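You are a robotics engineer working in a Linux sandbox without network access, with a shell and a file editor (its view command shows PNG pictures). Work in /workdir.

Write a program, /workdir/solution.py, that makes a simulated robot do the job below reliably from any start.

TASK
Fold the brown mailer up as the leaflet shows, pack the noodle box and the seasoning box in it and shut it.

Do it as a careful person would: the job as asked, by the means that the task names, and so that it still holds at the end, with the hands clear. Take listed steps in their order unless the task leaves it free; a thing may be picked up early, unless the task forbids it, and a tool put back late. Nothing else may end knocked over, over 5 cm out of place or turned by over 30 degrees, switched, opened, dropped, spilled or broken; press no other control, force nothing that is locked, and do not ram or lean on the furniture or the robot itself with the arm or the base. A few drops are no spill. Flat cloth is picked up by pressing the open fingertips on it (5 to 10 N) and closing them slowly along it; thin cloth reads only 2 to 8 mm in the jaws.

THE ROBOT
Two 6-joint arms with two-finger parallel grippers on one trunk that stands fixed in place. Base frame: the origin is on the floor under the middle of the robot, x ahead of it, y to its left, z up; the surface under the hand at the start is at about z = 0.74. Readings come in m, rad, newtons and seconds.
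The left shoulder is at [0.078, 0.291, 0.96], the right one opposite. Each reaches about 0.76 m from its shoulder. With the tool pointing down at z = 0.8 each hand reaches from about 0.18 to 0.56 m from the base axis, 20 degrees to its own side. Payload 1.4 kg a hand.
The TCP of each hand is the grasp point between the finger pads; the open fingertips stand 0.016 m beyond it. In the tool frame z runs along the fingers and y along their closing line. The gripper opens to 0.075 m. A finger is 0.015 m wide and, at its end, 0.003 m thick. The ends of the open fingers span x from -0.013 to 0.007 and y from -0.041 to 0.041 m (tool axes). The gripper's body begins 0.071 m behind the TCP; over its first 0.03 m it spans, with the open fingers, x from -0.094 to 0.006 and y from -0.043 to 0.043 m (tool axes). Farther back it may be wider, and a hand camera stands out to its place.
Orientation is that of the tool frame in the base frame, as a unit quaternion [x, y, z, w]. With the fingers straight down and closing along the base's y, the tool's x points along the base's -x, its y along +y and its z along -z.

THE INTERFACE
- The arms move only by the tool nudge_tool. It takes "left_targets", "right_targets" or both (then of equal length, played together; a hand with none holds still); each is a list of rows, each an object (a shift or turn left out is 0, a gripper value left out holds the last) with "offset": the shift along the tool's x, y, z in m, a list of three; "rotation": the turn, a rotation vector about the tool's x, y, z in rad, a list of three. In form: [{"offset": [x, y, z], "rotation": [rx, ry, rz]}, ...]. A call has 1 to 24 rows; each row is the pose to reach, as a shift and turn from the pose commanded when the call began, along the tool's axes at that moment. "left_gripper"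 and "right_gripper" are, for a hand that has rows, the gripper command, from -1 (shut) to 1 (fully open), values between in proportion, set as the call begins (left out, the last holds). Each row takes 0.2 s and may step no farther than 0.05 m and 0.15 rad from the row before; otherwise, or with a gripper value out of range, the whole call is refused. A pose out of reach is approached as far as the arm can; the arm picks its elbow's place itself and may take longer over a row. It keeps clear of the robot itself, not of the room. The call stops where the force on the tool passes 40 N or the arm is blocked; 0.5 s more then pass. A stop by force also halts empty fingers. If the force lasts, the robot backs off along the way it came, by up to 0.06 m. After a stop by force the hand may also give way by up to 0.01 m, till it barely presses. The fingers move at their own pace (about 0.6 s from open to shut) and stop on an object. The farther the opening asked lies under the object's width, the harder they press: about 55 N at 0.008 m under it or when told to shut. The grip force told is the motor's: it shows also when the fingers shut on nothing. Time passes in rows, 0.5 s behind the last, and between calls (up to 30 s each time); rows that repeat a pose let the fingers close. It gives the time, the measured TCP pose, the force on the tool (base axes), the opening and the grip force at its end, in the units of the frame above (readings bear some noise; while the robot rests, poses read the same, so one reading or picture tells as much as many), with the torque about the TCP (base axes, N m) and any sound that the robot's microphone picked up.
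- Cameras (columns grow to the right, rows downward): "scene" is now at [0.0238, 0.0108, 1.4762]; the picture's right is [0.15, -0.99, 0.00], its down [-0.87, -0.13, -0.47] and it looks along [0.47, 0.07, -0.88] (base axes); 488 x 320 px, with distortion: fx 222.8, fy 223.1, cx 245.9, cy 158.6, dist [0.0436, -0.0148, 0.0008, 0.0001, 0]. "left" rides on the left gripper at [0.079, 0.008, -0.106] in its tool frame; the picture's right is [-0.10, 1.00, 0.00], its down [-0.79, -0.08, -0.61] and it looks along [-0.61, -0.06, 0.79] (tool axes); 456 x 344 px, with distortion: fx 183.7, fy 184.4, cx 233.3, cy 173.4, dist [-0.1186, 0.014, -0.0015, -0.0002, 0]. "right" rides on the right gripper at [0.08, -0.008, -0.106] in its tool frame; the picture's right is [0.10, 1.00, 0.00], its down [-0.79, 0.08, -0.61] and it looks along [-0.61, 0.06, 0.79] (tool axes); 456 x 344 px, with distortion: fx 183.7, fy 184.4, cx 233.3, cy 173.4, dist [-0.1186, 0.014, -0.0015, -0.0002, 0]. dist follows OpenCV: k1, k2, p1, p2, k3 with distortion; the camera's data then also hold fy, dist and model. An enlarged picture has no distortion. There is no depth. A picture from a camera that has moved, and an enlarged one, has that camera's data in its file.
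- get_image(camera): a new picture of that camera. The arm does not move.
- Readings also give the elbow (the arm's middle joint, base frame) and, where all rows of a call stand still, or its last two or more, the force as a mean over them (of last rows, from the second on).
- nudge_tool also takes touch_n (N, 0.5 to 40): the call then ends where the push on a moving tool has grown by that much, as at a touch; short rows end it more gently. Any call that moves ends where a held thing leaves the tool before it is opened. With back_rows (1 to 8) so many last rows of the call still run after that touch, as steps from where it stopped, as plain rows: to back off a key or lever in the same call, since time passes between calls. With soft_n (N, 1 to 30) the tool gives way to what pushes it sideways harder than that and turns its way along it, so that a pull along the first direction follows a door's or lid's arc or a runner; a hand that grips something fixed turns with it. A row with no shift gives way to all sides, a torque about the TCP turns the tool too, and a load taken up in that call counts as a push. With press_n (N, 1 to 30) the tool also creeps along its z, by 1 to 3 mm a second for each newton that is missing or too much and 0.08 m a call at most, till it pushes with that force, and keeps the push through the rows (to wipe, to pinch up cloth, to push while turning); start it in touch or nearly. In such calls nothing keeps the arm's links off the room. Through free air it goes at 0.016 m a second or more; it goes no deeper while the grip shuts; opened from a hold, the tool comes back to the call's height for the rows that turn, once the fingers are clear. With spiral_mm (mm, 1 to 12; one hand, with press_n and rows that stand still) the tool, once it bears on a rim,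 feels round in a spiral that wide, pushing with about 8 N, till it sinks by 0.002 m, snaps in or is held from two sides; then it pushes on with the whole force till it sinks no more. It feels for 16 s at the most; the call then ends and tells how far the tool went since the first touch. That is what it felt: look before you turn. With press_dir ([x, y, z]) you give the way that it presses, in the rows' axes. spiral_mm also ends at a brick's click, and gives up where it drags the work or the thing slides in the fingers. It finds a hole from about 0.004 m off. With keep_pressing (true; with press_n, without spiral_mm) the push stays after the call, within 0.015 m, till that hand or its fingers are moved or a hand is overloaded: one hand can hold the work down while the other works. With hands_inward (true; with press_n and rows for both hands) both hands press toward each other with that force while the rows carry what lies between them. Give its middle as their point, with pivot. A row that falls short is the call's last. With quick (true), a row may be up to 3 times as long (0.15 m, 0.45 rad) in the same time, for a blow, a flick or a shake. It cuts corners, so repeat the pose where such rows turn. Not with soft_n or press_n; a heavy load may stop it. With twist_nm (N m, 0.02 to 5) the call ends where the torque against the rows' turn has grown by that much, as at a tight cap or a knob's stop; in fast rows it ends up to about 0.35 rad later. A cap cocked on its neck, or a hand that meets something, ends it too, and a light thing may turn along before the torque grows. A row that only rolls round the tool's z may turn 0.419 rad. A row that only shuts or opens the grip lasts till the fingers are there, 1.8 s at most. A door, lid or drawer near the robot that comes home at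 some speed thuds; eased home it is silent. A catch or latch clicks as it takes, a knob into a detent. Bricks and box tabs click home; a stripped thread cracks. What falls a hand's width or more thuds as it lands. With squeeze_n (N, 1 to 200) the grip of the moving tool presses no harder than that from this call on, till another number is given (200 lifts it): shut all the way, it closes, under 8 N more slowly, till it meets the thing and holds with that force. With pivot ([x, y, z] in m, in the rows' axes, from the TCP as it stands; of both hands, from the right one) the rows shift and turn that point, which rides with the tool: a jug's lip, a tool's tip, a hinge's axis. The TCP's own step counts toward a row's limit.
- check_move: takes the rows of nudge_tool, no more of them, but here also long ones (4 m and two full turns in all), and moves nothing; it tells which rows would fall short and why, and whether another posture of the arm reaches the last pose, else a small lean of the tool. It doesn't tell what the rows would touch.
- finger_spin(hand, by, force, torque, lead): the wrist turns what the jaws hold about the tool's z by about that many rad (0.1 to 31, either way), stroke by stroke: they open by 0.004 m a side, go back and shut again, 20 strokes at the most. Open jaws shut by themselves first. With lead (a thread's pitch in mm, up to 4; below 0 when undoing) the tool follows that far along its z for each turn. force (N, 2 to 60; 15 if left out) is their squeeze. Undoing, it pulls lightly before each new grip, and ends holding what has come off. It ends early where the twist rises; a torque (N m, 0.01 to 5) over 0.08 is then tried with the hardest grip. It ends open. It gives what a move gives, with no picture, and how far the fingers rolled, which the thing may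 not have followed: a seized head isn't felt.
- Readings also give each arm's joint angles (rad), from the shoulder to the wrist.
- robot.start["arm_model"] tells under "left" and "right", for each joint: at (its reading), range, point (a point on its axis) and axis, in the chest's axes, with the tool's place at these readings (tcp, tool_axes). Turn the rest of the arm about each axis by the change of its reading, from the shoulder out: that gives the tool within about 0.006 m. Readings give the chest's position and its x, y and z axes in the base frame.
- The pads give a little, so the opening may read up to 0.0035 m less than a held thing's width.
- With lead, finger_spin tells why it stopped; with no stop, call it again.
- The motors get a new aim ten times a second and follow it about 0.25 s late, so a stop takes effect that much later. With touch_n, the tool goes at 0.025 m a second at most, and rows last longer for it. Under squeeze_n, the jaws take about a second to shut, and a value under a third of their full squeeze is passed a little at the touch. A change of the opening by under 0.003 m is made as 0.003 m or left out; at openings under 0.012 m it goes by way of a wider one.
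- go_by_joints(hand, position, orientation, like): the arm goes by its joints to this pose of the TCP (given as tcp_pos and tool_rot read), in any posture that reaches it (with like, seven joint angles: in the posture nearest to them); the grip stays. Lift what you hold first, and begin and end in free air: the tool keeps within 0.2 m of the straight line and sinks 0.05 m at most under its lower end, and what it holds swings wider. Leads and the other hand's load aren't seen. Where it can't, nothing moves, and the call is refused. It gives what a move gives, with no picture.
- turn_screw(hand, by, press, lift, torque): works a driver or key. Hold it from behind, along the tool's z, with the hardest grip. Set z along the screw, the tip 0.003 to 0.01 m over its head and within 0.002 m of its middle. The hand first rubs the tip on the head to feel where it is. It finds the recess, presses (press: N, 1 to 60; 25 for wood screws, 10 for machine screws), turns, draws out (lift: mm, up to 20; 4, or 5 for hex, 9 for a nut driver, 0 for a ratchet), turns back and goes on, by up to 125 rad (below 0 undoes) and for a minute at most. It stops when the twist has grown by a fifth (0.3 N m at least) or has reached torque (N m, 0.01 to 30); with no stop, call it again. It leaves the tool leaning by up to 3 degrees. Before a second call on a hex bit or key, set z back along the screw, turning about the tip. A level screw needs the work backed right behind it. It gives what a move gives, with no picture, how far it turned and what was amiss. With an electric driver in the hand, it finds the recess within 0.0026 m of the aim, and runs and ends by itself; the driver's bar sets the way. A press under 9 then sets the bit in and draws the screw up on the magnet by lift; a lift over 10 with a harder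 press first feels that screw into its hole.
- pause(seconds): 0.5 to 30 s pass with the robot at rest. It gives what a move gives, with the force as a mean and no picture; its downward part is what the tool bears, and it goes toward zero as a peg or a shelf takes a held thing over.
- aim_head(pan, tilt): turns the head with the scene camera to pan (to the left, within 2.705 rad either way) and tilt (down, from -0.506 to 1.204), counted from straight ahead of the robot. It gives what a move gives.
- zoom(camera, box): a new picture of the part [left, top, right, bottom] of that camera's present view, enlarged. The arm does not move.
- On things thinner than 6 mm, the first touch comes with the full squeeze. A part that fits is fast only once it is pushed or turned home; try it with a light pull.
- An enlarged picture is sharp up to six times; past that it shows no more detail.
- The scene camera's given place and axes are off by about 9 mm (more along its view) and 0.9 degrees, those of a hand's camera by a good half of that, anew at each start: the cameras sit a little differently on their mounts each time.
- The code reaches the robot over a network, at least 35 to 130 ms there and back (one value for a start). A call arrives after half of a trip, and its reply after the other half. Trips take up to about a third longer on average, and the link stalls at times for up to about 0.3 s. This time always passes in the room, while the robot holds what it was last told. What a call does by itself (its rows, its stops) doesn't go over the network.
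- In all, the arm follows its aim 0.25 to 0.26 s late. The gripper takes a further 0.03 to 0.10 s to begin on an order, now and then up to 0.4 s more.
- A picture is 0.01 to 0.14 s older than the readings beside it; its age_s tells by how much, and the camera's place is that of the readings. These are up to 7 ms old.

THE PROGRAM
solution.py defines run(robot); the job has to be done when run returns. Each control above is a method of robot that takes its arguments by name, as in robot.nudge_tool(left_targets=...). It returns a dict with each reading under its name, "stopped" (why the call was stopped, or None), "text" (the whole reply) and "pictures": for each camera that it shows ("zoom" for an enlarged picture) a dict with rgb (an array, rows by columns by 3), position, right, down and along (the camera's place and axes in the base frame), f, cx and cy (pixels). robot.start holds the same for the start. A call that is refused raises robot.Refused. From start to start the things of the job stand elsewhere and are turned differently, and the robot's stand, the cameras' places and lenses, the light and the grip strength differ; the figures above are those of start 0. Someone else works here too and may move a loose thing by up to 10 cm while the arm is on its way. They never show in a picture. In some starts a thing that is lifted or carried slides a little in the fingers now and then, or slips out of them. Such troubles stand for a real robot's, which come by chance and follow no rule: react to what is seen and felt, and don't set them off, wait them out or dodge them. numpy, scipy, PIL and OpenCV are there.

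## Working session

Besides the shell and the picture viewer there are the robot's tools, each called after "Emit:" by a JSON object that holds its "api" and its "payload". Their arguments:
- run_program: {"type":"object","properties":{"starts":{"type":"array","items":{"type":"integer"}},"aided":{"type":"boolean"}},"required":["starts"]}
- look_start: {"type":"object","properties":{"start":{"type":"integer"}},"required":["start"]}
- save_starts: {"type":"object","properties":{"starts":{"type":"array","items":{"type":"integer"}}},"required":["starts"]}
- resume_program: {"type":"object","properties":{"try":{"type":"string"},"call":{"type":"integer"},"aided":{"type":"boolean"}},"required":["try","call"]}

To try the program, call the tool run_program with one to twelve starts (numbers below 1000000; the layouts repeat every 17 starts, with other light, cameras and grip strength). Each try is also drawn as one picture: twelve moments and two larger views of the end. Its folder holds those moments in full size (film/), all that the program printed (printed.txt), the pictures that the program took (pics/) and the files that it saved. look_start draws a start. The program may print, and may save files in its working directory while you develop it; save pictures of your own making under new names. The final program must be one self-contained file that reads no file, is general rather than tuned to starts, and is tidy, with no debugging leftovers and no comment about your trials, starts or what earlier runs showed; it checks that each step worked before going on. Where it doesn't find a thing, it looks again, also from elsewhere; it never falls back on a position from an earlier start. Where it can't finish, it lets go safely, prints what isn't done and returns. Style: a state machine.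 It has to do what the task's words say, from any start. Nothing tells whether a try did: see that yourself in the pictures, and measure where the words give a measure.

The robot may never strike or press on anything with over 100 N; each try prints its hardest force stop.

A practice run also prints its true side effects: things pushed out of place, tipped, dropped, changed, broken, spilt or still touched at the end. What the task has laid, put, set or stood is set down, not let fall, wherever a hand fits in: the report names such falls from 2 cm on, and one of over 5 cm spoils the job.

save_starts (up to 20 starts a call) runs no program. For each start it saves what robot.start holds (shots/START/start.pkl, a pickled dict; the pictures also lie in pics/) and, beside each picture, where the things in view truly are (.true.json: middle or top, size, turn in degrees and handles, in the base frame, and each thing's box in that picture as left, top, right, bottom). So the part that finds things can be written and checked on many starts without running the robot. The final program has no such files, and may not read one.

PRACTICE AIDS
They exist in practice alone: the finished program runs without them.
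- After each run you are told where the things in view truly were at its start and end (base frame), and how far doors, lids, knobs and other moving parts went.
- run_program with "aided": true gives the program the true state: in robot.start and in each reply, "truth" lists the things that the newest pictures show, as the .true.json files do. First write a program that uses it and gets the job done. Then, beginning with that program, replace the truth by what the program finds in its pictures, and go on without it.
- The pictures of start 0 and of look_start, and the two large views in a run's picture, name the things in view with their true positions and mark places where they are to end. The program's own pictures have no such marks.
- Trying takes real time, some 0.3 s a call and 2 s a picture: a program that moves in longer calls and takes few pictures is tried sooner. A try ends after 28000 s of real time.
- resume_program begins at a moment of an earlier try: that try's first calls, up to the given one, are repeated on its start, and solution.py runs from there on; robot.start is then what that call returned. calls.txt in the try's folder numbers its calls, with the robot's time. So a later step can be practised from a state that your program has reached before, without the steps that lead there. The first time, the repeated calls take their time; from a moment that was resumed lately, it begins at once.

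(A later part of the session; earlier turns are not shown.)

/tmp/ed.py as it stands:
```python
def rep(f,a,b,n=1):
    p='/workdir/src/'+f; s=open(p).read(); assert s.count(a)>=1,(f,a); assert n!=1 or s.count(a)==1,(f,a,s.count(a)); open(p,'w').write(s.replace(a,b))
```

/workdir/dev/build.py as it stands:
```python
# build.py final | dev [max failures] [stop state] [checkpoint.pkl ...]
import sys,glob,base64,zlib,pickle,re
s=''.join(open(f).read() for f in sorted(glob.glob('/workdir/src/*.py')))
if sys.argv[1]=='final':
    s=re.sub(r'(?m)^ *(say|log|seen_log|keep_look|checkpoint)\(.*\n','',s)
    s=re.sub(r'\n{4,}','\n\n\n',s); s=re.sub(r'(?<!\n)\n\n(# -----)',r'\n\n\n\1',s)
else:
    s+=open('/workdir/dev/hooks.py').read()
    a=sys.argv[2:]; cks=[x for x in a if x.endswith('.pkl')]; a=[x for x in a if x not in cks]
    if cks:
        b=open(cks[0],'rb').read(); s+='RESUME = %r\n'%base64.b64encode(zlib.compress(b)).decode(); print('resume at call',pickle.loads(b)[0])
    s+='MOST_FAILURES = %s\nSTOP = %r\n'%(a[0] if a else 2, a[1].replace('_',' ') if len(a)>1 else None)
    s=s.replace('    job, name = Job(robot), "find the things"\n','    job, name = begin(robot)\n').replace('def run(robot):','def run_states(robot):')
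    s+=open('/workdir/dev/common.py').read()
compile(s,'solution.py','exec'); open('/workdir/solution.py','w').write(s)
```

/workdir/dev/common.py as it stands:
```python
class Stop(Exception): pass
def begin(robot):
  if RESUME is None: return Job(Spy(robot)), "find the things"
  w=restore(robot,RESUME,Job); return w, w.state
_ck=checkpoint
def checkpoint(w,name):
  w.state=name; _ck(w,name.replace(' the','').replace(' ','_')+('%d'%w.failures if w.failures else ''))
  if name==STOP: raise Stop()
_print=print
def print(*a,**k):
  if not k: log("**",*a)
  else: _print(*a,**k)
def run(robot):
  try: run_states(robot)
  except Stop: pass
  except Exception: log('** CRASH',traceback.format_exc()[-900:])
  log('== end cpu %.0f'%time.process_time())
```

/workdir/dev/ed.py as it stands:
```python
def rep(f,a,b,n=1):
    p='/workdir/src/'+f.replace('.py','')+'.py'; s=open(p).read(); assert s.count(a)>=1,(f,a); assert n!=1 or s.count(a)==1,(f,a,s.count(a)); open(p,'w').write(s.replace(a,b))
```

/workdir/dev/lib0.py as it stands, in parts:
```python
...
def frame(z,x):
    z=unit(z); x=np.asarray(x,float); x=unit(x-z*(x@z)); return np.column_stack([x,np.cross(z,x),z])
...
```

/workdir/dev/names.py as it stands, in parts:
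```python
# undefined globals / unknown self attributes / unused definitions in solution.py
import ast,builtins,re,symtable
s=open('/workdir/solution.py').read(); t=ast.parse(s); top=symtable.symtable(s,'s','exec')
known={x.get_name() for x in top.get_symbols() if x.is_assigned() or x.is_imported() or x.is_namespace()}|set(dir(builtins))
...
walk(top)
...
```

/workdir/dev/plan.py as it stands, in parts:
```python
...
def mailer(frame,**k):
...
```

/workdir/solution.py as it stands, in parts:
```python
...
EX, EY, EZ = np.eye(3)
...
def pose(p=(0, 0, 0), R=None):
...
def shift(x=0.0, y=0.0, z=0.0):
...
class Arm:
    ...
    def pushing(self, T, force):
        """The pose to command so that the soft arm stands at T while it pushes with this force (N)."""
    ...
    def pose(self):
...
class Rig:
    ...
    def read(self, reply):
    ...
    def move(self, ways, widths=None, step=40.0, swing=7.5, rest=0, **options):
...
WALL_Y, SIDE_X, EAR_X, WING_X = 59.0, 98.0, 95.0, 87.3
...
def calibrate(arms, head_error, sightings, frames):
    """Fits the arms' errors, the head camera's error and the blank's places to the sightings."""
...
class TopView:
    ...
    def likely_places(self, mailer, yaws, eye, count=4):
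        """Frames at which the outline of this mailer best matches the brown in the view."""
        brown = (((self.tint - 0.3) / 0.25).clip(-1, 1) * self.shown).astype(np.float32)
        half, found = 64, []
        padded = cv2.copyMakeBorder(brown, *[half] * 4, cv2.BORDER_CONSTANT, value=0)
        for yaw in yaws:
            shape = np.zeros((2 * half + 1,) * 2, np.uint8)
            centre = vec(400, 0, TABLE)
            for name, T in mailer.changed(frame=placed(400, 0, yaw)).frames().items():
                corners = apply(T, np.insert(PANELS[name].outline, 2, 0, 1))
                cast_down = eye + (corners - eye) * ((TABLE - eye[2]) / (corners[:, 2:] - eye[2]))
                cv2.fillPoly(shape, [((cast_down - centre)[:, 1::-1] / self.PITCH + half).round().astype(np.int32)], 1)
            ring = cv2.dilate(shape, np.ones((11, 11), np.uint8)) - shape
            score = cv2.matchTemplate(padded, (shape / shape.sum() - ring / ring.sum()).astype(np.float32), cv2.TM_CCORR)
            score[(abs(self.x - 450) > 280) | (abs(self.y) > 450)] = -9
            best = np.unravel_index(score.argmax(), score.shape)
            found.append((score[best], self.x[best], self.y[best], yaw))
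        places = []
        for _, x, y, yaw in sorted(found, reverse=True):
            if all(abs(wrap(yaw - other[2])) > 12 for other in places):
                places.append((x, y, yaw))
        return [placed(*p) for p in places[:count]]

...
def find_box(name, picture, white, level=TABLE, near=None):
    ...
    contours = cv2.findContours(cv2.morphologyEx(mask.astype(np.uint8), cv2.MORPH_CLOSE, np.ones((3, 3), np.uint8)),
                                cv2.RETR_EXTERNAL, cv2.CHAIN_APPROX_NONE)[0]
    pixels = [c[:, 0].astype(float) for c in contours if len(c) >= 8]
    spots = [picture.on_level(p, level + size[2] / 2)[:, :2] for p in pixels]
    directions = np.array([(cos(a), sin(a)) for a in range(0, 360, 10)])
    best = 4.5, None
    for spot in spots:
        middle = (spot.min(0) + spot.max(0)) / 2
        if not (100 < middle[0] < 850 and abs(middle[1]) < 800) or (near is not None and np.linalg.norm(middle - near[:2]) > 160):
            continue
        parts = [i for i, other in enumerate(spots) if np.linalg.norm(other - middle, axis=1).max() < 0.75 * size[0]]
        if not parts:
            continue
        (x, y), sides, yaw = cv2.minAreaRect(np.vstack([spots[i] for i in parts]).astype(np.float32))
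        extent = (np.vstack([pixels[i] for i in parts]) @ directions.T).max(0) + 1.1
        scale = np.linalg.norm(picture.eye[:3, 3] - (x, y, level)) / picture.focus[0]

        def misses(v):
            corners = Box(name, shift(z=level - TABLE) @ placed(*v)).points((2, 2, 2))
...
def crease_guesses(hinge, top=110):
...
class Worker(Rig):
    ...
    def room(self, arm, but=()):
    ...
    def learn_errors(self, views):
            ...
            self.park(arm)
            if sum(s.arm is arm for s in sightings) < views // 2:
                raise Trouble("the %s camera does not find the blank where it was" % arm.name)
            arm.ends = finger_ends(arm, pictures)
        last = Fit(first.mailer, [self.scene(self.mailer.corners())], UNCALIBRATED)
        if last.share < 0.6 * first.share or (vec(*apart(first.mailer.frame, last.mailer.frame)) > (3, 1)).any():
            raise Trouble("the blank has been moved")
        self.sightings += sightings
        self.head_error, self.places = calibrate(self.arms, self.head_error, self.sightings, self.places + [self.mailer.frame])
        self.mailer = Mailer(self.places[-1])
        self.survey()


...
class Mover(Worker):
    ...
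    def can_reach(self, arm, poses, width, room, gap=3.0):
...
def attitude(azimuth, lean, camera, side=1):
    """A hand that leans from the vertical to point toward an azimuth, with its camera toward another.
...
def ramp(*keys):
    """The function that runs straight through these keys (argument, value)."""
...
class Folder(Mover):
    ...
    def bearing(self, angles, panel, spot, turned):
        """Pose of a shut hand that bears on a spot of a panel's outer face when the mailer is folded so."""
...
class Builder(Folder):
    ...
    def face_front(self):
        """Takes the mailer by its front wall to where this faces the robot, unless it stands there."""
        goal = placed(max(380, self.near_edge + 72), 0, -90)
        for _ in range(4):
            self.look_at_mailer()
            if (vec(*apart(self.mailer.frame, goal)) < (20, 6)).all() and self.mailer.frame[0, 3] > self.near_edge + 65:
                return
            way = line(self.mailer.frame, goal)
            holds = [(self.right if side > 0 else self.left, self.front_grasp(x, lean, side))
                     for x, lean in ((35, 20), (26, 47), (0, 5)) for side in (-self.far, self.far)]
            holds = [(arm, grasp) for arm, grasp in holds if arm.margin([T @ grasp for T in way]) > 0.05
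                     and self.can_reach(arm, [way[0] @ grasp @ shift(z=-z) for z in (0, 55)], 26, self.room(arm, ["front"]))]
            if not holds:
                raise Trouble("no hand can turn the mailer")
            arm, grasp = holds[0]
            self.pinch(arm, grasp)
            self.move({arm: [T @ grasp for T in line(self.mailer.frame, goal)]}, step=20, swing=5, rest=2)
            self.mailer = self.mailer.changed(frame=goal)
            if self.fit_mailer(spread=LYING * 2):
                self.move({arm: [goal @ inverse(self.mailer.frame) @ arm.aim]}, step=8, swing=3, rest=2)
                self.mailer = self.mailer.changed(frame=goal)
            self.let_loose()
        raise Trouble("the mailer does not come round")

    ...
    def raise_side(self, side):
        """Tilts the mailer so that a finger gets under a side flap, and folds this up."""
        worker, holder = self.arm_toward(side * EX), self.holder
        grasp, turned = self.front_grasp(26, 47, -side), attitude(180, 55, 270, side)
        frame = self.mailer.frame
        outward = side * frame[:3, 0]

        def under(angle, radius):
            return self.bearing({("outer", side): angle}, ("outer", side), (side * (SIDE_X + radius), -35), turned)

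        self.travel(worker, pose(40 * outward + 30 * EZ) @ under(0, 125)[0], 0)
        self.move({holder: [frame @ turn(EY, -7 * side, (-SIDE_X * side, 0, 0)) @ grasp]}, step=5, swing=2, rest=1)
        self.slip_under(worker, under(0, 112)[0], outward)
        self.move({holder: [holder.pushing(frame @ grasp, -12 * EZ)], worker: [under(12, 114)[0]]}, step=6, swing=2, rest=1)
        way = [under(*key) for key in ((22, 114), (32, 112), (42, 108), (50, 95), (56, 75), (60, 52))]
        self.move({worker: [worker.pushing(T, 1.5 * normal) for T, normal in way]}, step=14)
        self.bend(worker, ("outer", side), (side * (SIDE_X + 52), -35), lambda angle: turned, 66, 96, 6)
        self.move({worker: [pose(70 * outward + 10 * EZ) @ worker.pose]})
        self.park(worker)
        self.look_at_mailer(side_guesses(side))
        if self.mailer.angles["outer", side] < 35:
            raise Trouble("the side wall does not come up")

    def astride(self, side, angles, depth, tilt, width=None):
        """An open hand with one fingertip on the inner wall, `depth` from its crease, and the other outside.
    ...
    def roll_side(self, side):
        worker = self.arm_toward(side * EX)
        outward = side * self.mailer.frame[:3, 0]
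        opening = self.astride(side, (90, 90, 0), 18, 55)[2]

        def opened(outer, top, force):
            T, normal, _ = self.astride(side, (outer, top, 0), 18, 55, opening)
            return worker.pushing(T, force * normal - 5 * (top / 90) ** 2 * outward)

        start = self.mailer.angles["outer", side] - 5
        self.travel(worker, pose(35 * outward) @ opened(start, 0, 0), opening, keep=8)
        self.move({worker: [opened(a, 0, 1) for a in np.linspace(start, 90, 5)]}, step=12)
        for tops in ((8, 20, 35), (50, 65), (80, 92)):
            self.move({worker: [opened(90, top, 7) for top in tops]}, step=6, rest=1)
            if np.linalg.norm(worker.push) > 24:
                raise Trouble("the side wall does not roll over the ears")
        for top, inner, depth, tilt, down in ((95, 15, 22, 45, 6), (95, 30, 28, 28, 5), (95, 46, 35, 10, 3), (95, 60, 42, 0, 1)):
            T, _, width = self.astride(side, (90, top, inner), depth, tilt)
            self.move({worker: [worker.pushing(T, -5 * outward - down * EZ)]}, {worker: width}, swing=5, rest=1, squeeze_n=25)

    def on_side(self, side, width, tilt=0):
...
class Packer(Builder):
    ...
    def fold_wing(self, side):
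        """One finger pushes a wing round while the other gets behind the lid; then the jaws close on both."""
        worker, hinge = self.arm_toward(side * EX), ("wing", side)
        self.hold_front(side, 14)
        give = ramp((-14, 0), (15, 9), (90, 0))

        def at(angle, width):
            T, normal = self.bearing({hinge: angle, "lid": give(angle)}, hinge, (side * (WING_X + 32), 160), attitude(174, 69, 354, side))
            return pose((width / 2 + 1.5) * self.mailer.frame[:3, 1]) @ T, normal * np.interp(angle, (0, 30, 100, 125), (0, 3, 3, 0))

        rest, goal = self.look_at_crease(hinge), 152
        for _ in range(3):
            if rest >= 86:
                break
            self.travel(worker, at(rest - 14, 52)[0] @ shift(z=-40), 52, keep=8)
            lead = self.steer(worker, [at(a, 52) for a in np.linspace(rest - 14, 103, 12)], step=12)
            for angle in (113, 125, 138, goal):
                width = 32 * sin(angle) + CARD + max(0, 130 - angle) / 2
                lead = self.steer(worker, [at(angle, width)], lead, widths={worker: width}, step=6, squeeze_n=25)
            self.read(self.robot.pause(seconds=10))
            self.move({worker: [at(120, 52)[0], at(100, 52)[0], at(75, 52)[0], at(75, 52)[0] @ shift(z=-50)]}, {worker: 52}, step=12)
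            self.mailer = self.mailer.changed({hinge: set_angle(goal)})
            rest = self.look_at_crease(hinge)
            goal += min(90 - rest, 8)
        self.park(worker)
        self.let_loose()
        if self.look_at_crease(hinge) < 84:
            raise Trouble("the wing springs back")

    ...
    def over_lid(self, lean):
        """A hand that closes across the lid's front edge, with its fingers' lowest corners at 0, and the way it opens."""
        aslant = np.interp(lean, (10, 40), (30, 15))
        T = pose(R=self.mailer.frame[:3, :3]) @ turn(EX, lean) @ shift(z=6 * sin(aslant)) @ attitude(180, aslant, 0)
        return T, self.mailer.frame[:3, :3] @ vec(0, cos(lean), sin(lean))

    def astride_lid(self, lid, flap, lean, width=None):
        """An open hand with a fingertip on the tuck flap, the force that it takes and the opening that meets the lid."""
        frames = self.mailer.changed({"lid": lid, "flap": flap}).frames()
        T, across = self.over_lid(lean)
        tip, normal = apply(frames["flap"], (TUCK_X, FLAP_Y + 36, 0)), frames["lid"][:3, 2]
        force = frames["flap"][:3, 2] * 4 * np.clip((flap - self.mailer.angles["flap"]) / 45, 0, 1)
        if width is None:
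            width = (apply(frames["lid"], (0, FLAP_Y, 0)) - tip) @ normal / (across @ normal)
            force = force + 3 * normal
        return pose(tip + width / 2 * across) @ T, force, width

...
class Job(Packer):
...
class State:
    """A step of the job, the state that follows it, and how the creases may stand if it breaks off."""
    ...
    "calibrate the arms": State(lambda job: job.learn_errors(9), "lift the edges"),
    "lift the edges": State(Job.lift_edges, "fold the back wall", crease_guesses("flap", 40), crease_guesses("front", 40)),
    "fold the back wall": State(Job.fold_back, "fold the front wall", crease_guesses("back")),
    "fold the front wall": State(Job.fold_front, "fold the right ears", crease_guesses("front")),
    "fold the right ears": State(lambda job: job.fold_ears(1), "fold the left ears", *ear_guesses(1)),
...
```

```bash
cd /workdir && python3 - <<'EOF'
exec(open('/workdir/dev/ed.py').read())
rep('g_survey','''            score = cv2.matchTemplate(padded, (shape / shape.sum() - ring / ring.sum()).astype(np.float32), cv2.TM_CCORR)
''','''            template = (shape / shape.sum() - ring / ring.sum()).astype(np.float32)
            score = cv2.matchTemplate(padded, template, cv2.TM_CCORR)
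''')
rep('g_survey','''        if not (100 < middle[0] < 850 and abs(middle[1]) < 800) or (near is not None and np.linalg.norm(middle - near[:2]) > 160):
            continue
''','''        on_table = 100 < middle[0] < 850 and abs(middle[1]) < 800
        if not on_table or (near is not None and np.linalg.norm(middle - near[:2]) > 160):
            continue
''')
rep('h_work','''        self.head_error, self.places = calibrate(self.arms, self.head_error, self.sightings, self.places + [self.mailer.frame])
''','''        places = self.places + [self.mailer.frame]
        self.head_error, self.places = calibrate(self.arms, self.head_error, self.sightings, places)
''')
rep('k_steps','''                     and self.can_reach(arm, [way[0] @ grasp @ shift(z=-z) for z in (0, 55)], 26, self.room(arm, ["front"]))]
''','''                     and self.can_reach(arm, [way[0] @ grasp @ shift(z=-z) for z in (0, 55)], 26,
                                        self.room(arm, but=["front"]))]
''')
rep('k_steps','''        self.move({holder: [holder.pushing(frame @ grasp, -12 * EZ)], worker: [under(12, 114)[0]]}, step=6, swing=2, rest=1)
''','''        self.move({holder: [holder.pushing(frame @ grasp, -12 * EZ)], worker: [under(12, 114)[0]]},
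                  step=6, swing=2, rest=1)
''')
rep('k_steps','''        for top, inner, depth, tilt, down in ((95, 15, 22, 45, 6), (95, 30, 28, 28, 5), (95, 46, 35, 10, 3), (95, 60, 42, 0, 1)):
            T, _, width = self.astride(side, (90, top, inner), depth, tilt)
            self.move({worker: [worker.pushing(T, -5 * outward - down * EZ)]}, {worker: width}, swing=5, rest=1, squeeze_n=25)
''','''        for inner, depth, tilt, down in ((15, 22, 45, 6), (30, 28, 28, 5), (46, 35, 10, 3), (60, 42, 0, 1)):
            T, _, width = self.astride(side, (90, 95, inner), depth, tilt)
            self.move({worker: [worker.pushing(T, -5 * outward - down * EZ)]}, {worker: width},
                      swing=5, rest=1, squeeze_n=25)
''')
rep('l_shut','''        give = ramp((-14, 0), (15, 9), (90, 0))

        def at(angle, width):
            T, normal = self.bearing({hinge: angle, "lid": give(angle)}, hinge, (side * (WING_X + 32), 160), attitude(174, 69, 354, side))
            return pose((width / 2 + 1.5) * self.mailer.frame[:3, 1]) @ T, normal * np.interp(angle, (0, 30, 100, 125), (0, 3, 3, 0))
''','''        spot, turned = (side * (WING_X + 32), 160), attitude(174, 69, 354, side)
        give, effort = ramp((-14, 0), (15, 9), (90, 0)), ramp((0, 0), (30, 3), (100, 3), (125, 0))

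        def at(angle, width):
            T, normal = self.bearing({hinge: angle, "lid": give(angle)}, hinge, spot, turned)
            return pose((width / 2 + 1.5) * self.mailer.frame[:3, 1]) @ T, effort(angle) * normal
''')
rep('l_shut','''            self.move({worker: [at(120, 52)[0], at(100, 52)[0], at(75, 52)[0], at(75, 52)[0] @ shift(z=-50)]}, {worker: 52}, step=12)
''','''            way = [at(angle, 52)[0] for angle in (120, 100, 75)]
            self.move({worker: way + [way[-1] @ shift(z=-50)]}, {worker: 52}, step=12)
''')
rep('l_shut','''"""A hand that closes across the lid's front edge, with its fingers' lowest corners at 0, and the way it opens."""''',
 '''"""A hand that closes across the lid's front edge, its fingers' lowest corners at 0, and the way it opens."""''')
rep('l_shut','''"""An open hand with a fingertip on the tuck flap, the force that it takes and the opening that meets the lid."""''',
 '''"""An open hand with a fingertip on the tuck flap, the force it takes and the opening that meets the lid."""''')
rep('m_job','''    "lift the edges": State(Job.lift_edges, "fold the back wall", crease_guesses("flap", 40), crease_guesses("front", 40)),
''','''    "lift the edges": State(Job.lift_edges, "fold the back wall",
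                            crease_guesses("flap", 40), crease_guesses("front", 40)),
''')
EOF
python3 dev/build.py final && python3 dev/names.py; awk 'length>120 {print NR": "$0}' solution.py; cat dev/dry.py | head -40; cat dev/smoke.py; ls runs | tail -30; ls runs/063_start139
```

```text
unknown attrs {'PITCH', 'CORNER'}
unused ['run']
long lines [] lines 2237
# dry.py checkpoint.pkl [state] [x=..] [lid=.. flap=..]: the dev solution with ideal arms and no pictures; prints least joint margin and gap to trunk/other arm per state
import os,sys,pickle,time; ck=os.path.abspath(sys.argv[1]); os.chdir('/tmp'); G={}; exec(compile(open('/workdir/solution.py').read(),'solution.py','exec'),G); np=G['np']
opt={a.split('=')[0]:float(a.split('=')[1]) for a in sys.argv[2:] if '=' in a}; args=[a for a in sys.argv[2:] if '=' not in a]
G['log']=lambda *a:print(*a) if a and a[0]=='**' else None; G['say']=lambda *a,**k:None
n=[0,0]; t=[time.time()]; worst=[(9,''),(999,'')]
def cp(w,name): print('   ',n,'%.0fs'%(time.time()-t[0]),'margin %.2f %s gap %.0f %s'%(*worst[0],*worst[1])); print(name,end=''); t[0]=time.time(); worst[:]=[(9,''),(999,'')]
G['checkpoint']=cp
def play(s,tracks,widths=None,**o):
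    n[0]+=1; n[1]+=max(map(len,tracks.values())); s.clicks+=1
    f=sys._getframe(1)
    while f.f_code.co_name in('move','steer','sweep','grip','travel','bend','park','approach'): f=f.f_back
    for a,r in tracks.items():
        a.aimed=a.joints=r[-1]; where=a.name[0]+':'+f.f_code.co_name
        worst[0]=min(worst[0],(min(a.solve(a.true_pose(q))[1] for q in r),where))
        mq=min(r,key=lambda q:a.solve(a.true_pose(q))[1]); mm=a.solve(a.true_pose(mq))[1]
        if mm<0.075: print('\n      tight %s:%d %.2f'%(where,f.f_lineno,mm),np.degrees(mq).round(),'spare %.0f'%a.backward(a.forward(mq))[1],end='')
        o_=s.other(a); room=G['Room']([],9999,G['arm_solids'](o_,o_.joints,o_.width))
        worst[1]=min(worst[1],(min(room.gap([x for i,x in enumerate(G['arm_solids'](a,q,a.width)) if i>3]) for q in r[::-3]),where))
    for a,w in (widths or {}).items(): a.width=max(w,3.0) if not (o.get('squeeze_n')==25 and w==0 and a.width>70) else 51.0
pw=G['plan_way']
def pw2(*a):
    t0=time.time(); r=pw(*a); f=sys._getframe(2)
    if time.time()-t0>2.5 and f.f_code.co_name!='plan_way' and sys._getframe(1).f_code.co_name!='plan_way': print('\n      slow %s:%d<%s %.0fs'%(f.f_code.co_name,f.f_lineno,f.f_back.f_code.co_name,time.time()-t0),end='')
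    return r
G['plan_way']=pw2
G['Rig'].play=play; G['Rig'].read=lambda s,r:None
G['Arm'].push=property(lambda s:np.array([0,0,-20.])); G['Arm'].pushing=lambda s,T,f:T
Wk=G['Worker']; Wk.fit_mailer=lambda *a,**k:True; Wk.look_at_box=lambda s,n:s.boxes[n]
Wk.hand_picture=lambda s,a:None; Wk.scene=lambda s,*a,**k:None
G['find_box']=lambda name,*a,**k:w.boxes.get(name) or G['Box'](name,w.mailer.frame@G['shift'](0,13,3))
class R:
    start={}; Refused=KeyError
    def __getattr__(s,n): return lambda **k:{'text':''}
G['_classes'](); _,_,e=pickle.load(open(ck,'rb')); e['__c']='Job'; w=G['_dec'](e,{}); w.robot=G['Spy'](R())
for k,v in dict(locked=set(),holder=None,failures=0,clicks=0,gaze=(0.0,1.1),**G['NEW_FIELDS']).items(): w.__dict__.setdefault(k,v)
for a in w.arms: a.__dict__.setdefault('load',[]); a.adrift=False
if 'edge' in opt: w.near_edge=opt.pop('edge')
w.mailer=w.mailer.changed(opt)
G['Packer'].look_at_lid=lambda s:(s.travel(s.right,s.mailer.frame@G['shift'](205,-20,180)@G['attitude'](175,52,180),75,keep=30),(s.mailer.angles['lid'],s.mailer.angles['flap']))[1]
import traceback
# smoke.py START : the dev solution on a fake robot that repeats the start's pictures
import os,sys,pickle,numpy as np; os.chdir('/tmp'); open('log.txt','w').close(); G={}; exec(compile(open('/workdir/solution.py').read(),'solution.py','exec'),G)
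from scipy.spatial.transform import Rotation as Rot
class Mock:
    Refused=KeyError
    def __init__(s,i): s.start=pickle.load(open(f'/workdir/shots/{i}/start.pkl','rb')); s.st=dict(s.start,stopped=None,text='')
    def nudge_tool(s,**k):
        for h in('left','right'):
            if k.get(h+'_targets'):
                r=k[h+'_targets'][-1]; R=Rot.from_quat(s.st[h+'_tool_rot'])
                s.st[h+'_tcp_pos']=np.array(s.st[h+'_tcp_pos'])+R.apply(r['offset']); s.st[h+'_tool_rot']=(R*Rot.from_rotvec(r['rotation'])).as_quat()
        return dict(s.st)
    def __getattr__(s,n): return lambda **k: dict(s.st,pictures=dict(s.start['pictures'],zoom=s.start['pictures']['scene']))
G['run'](Mock(int(sys.argv[1]))); print(open('log.txt').read()[-1800:])
059_start117
059_start118
060_start102
061_start102
062_start103
062_start106
062_start111
062_start112
062_start118
062_start121
062_start122
062_start124
062_start130
062_start131
062_start133
062_start134
063_start136
063_start137
063_start138
063_start139
063_start141
063_start142
063_start143
063_start144
063_start148
063_start149
063_start150
063_start151
064_start139
065_start139
calls.txt
ck_calibrate_arms.pkl
ck_calibrate_cameras.pkl
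ck_find_things.pkl
ck_fold_back_wall.pkl
ck_fold_front_wall.pkl
ck_fold_left_ears.pkl
ck_fold_left_side.pkl
ck_fold_left_wing.pkl
ck_fold_right_ears.pkl
ck_fold_right_side.pkl
ck_fold_right_wing.pkl
ck_lift_edges.pkl
ck_lift_edges1.pkl
ck_make_room.pkl
ck_make_room1.pkl
ck_pack_noodle_box.pkl
ck_pack_seasoning_box.pkl
ck_shut_lid.pkl
ck_slide_blank.pkl
film
film.png
log.txt
looks.pkl
pics
printed.txt
rec.pkl
solution.py
```

```bash
cd /workdir && python3 dev/build.py dev 4 && (timeout 500 python3 dev/dry.py runs/063_start139/ck_lift_edges.pkl 2>&1 | tail -50) ; timeout 70 python3 dev/smoke.py 0 2>&1 | tail -8
```

```text
    [0, 0] 0s margin 9.00  gap 999 
lift the edges    [23, 242] 1s margin 0.28 l:hold_down gap 28 l:hold_down
fold the back wall    [44, 426] 1s margin 0.25 l:slip_under gap 7 r:hold_down
fold the front wall    [63, 576] 3s margin 0.10 l:hold_down gap 12 r:fold_front
fold the right ears    [103, 856] 2s margin 0.14 l:pinch gap 17 r:fold_ear
fold the left ears    [135, 1053] 1s margin 0.16 l:fold_ear gap 17 l:fold_ear
fold the right side    [179, 1359] 2s margin 0.10 r:seat_side gap 11 r:squeeze_side
fold the left side    [223, 1661] 3s margin 0.28 l:raise_side gap 11 l:squeeze_side
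pack the noodle box    [238, 1765] 1s margin 0.10 l:put_in gap 0 l:put_in
pack the seasoning box    [253, 1864] 2s margin 0.10 r:put_in gap 12 r:take_box
fold the right wing    [270, 2009] 2s margin 0.28 l:let_loose gap 30 r:fold_wing
fold the left wing    [287, 2153] 2s margin 0.28 l:fold_wing gap 30 l:fold_wing
shut the lid** The mailer is folded, packed and shut.
    [323, 2485] 2s margin 0.10 r:<lambda> gap 11 l:block_back

== checkpoint calibrate_cameras3 call 64 t 0 
   look#65 0.76 n206  
** Trouble in 'calibrate the cameras': the left camera does not find the blank where it was
   look#80 0.76 n206  
   look#81 0.76 n206  
** Not done: calibrate the cameras, make room, slide the blank, calibrate the arms, lift the edges, fold the back wall, fold the front wall, fold the right ears, fold the left ears, fold the right side, fold the left side, pack the noodle box, pack the seasoning box, fold the right wing, fold the left wing, shut the lid
== end cpu 9
```

```bash
cd /workdir && python3 dev/build.py final && python3 dev/names.py && rm -rf dev/src_066 && cp -r src dev/src_066 && cp solution.py dev/final_066.py && grep -n "truth\|open(\|pickle\|print(" solution.py
```

```text
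unknown attrs {'PITCH', 'CORNER'}
unused ['run']
long lines [] lines 2237
2190:                print("While letting go:", trouble)
2231:            print("Trouble in '%s': %s" % (name, trouble))
2235:                print("Not done:", ", ".join(list(STATES)[list(STATES).index(name):]))
2237:    print("The mailer is folded, packed and shut.")
```

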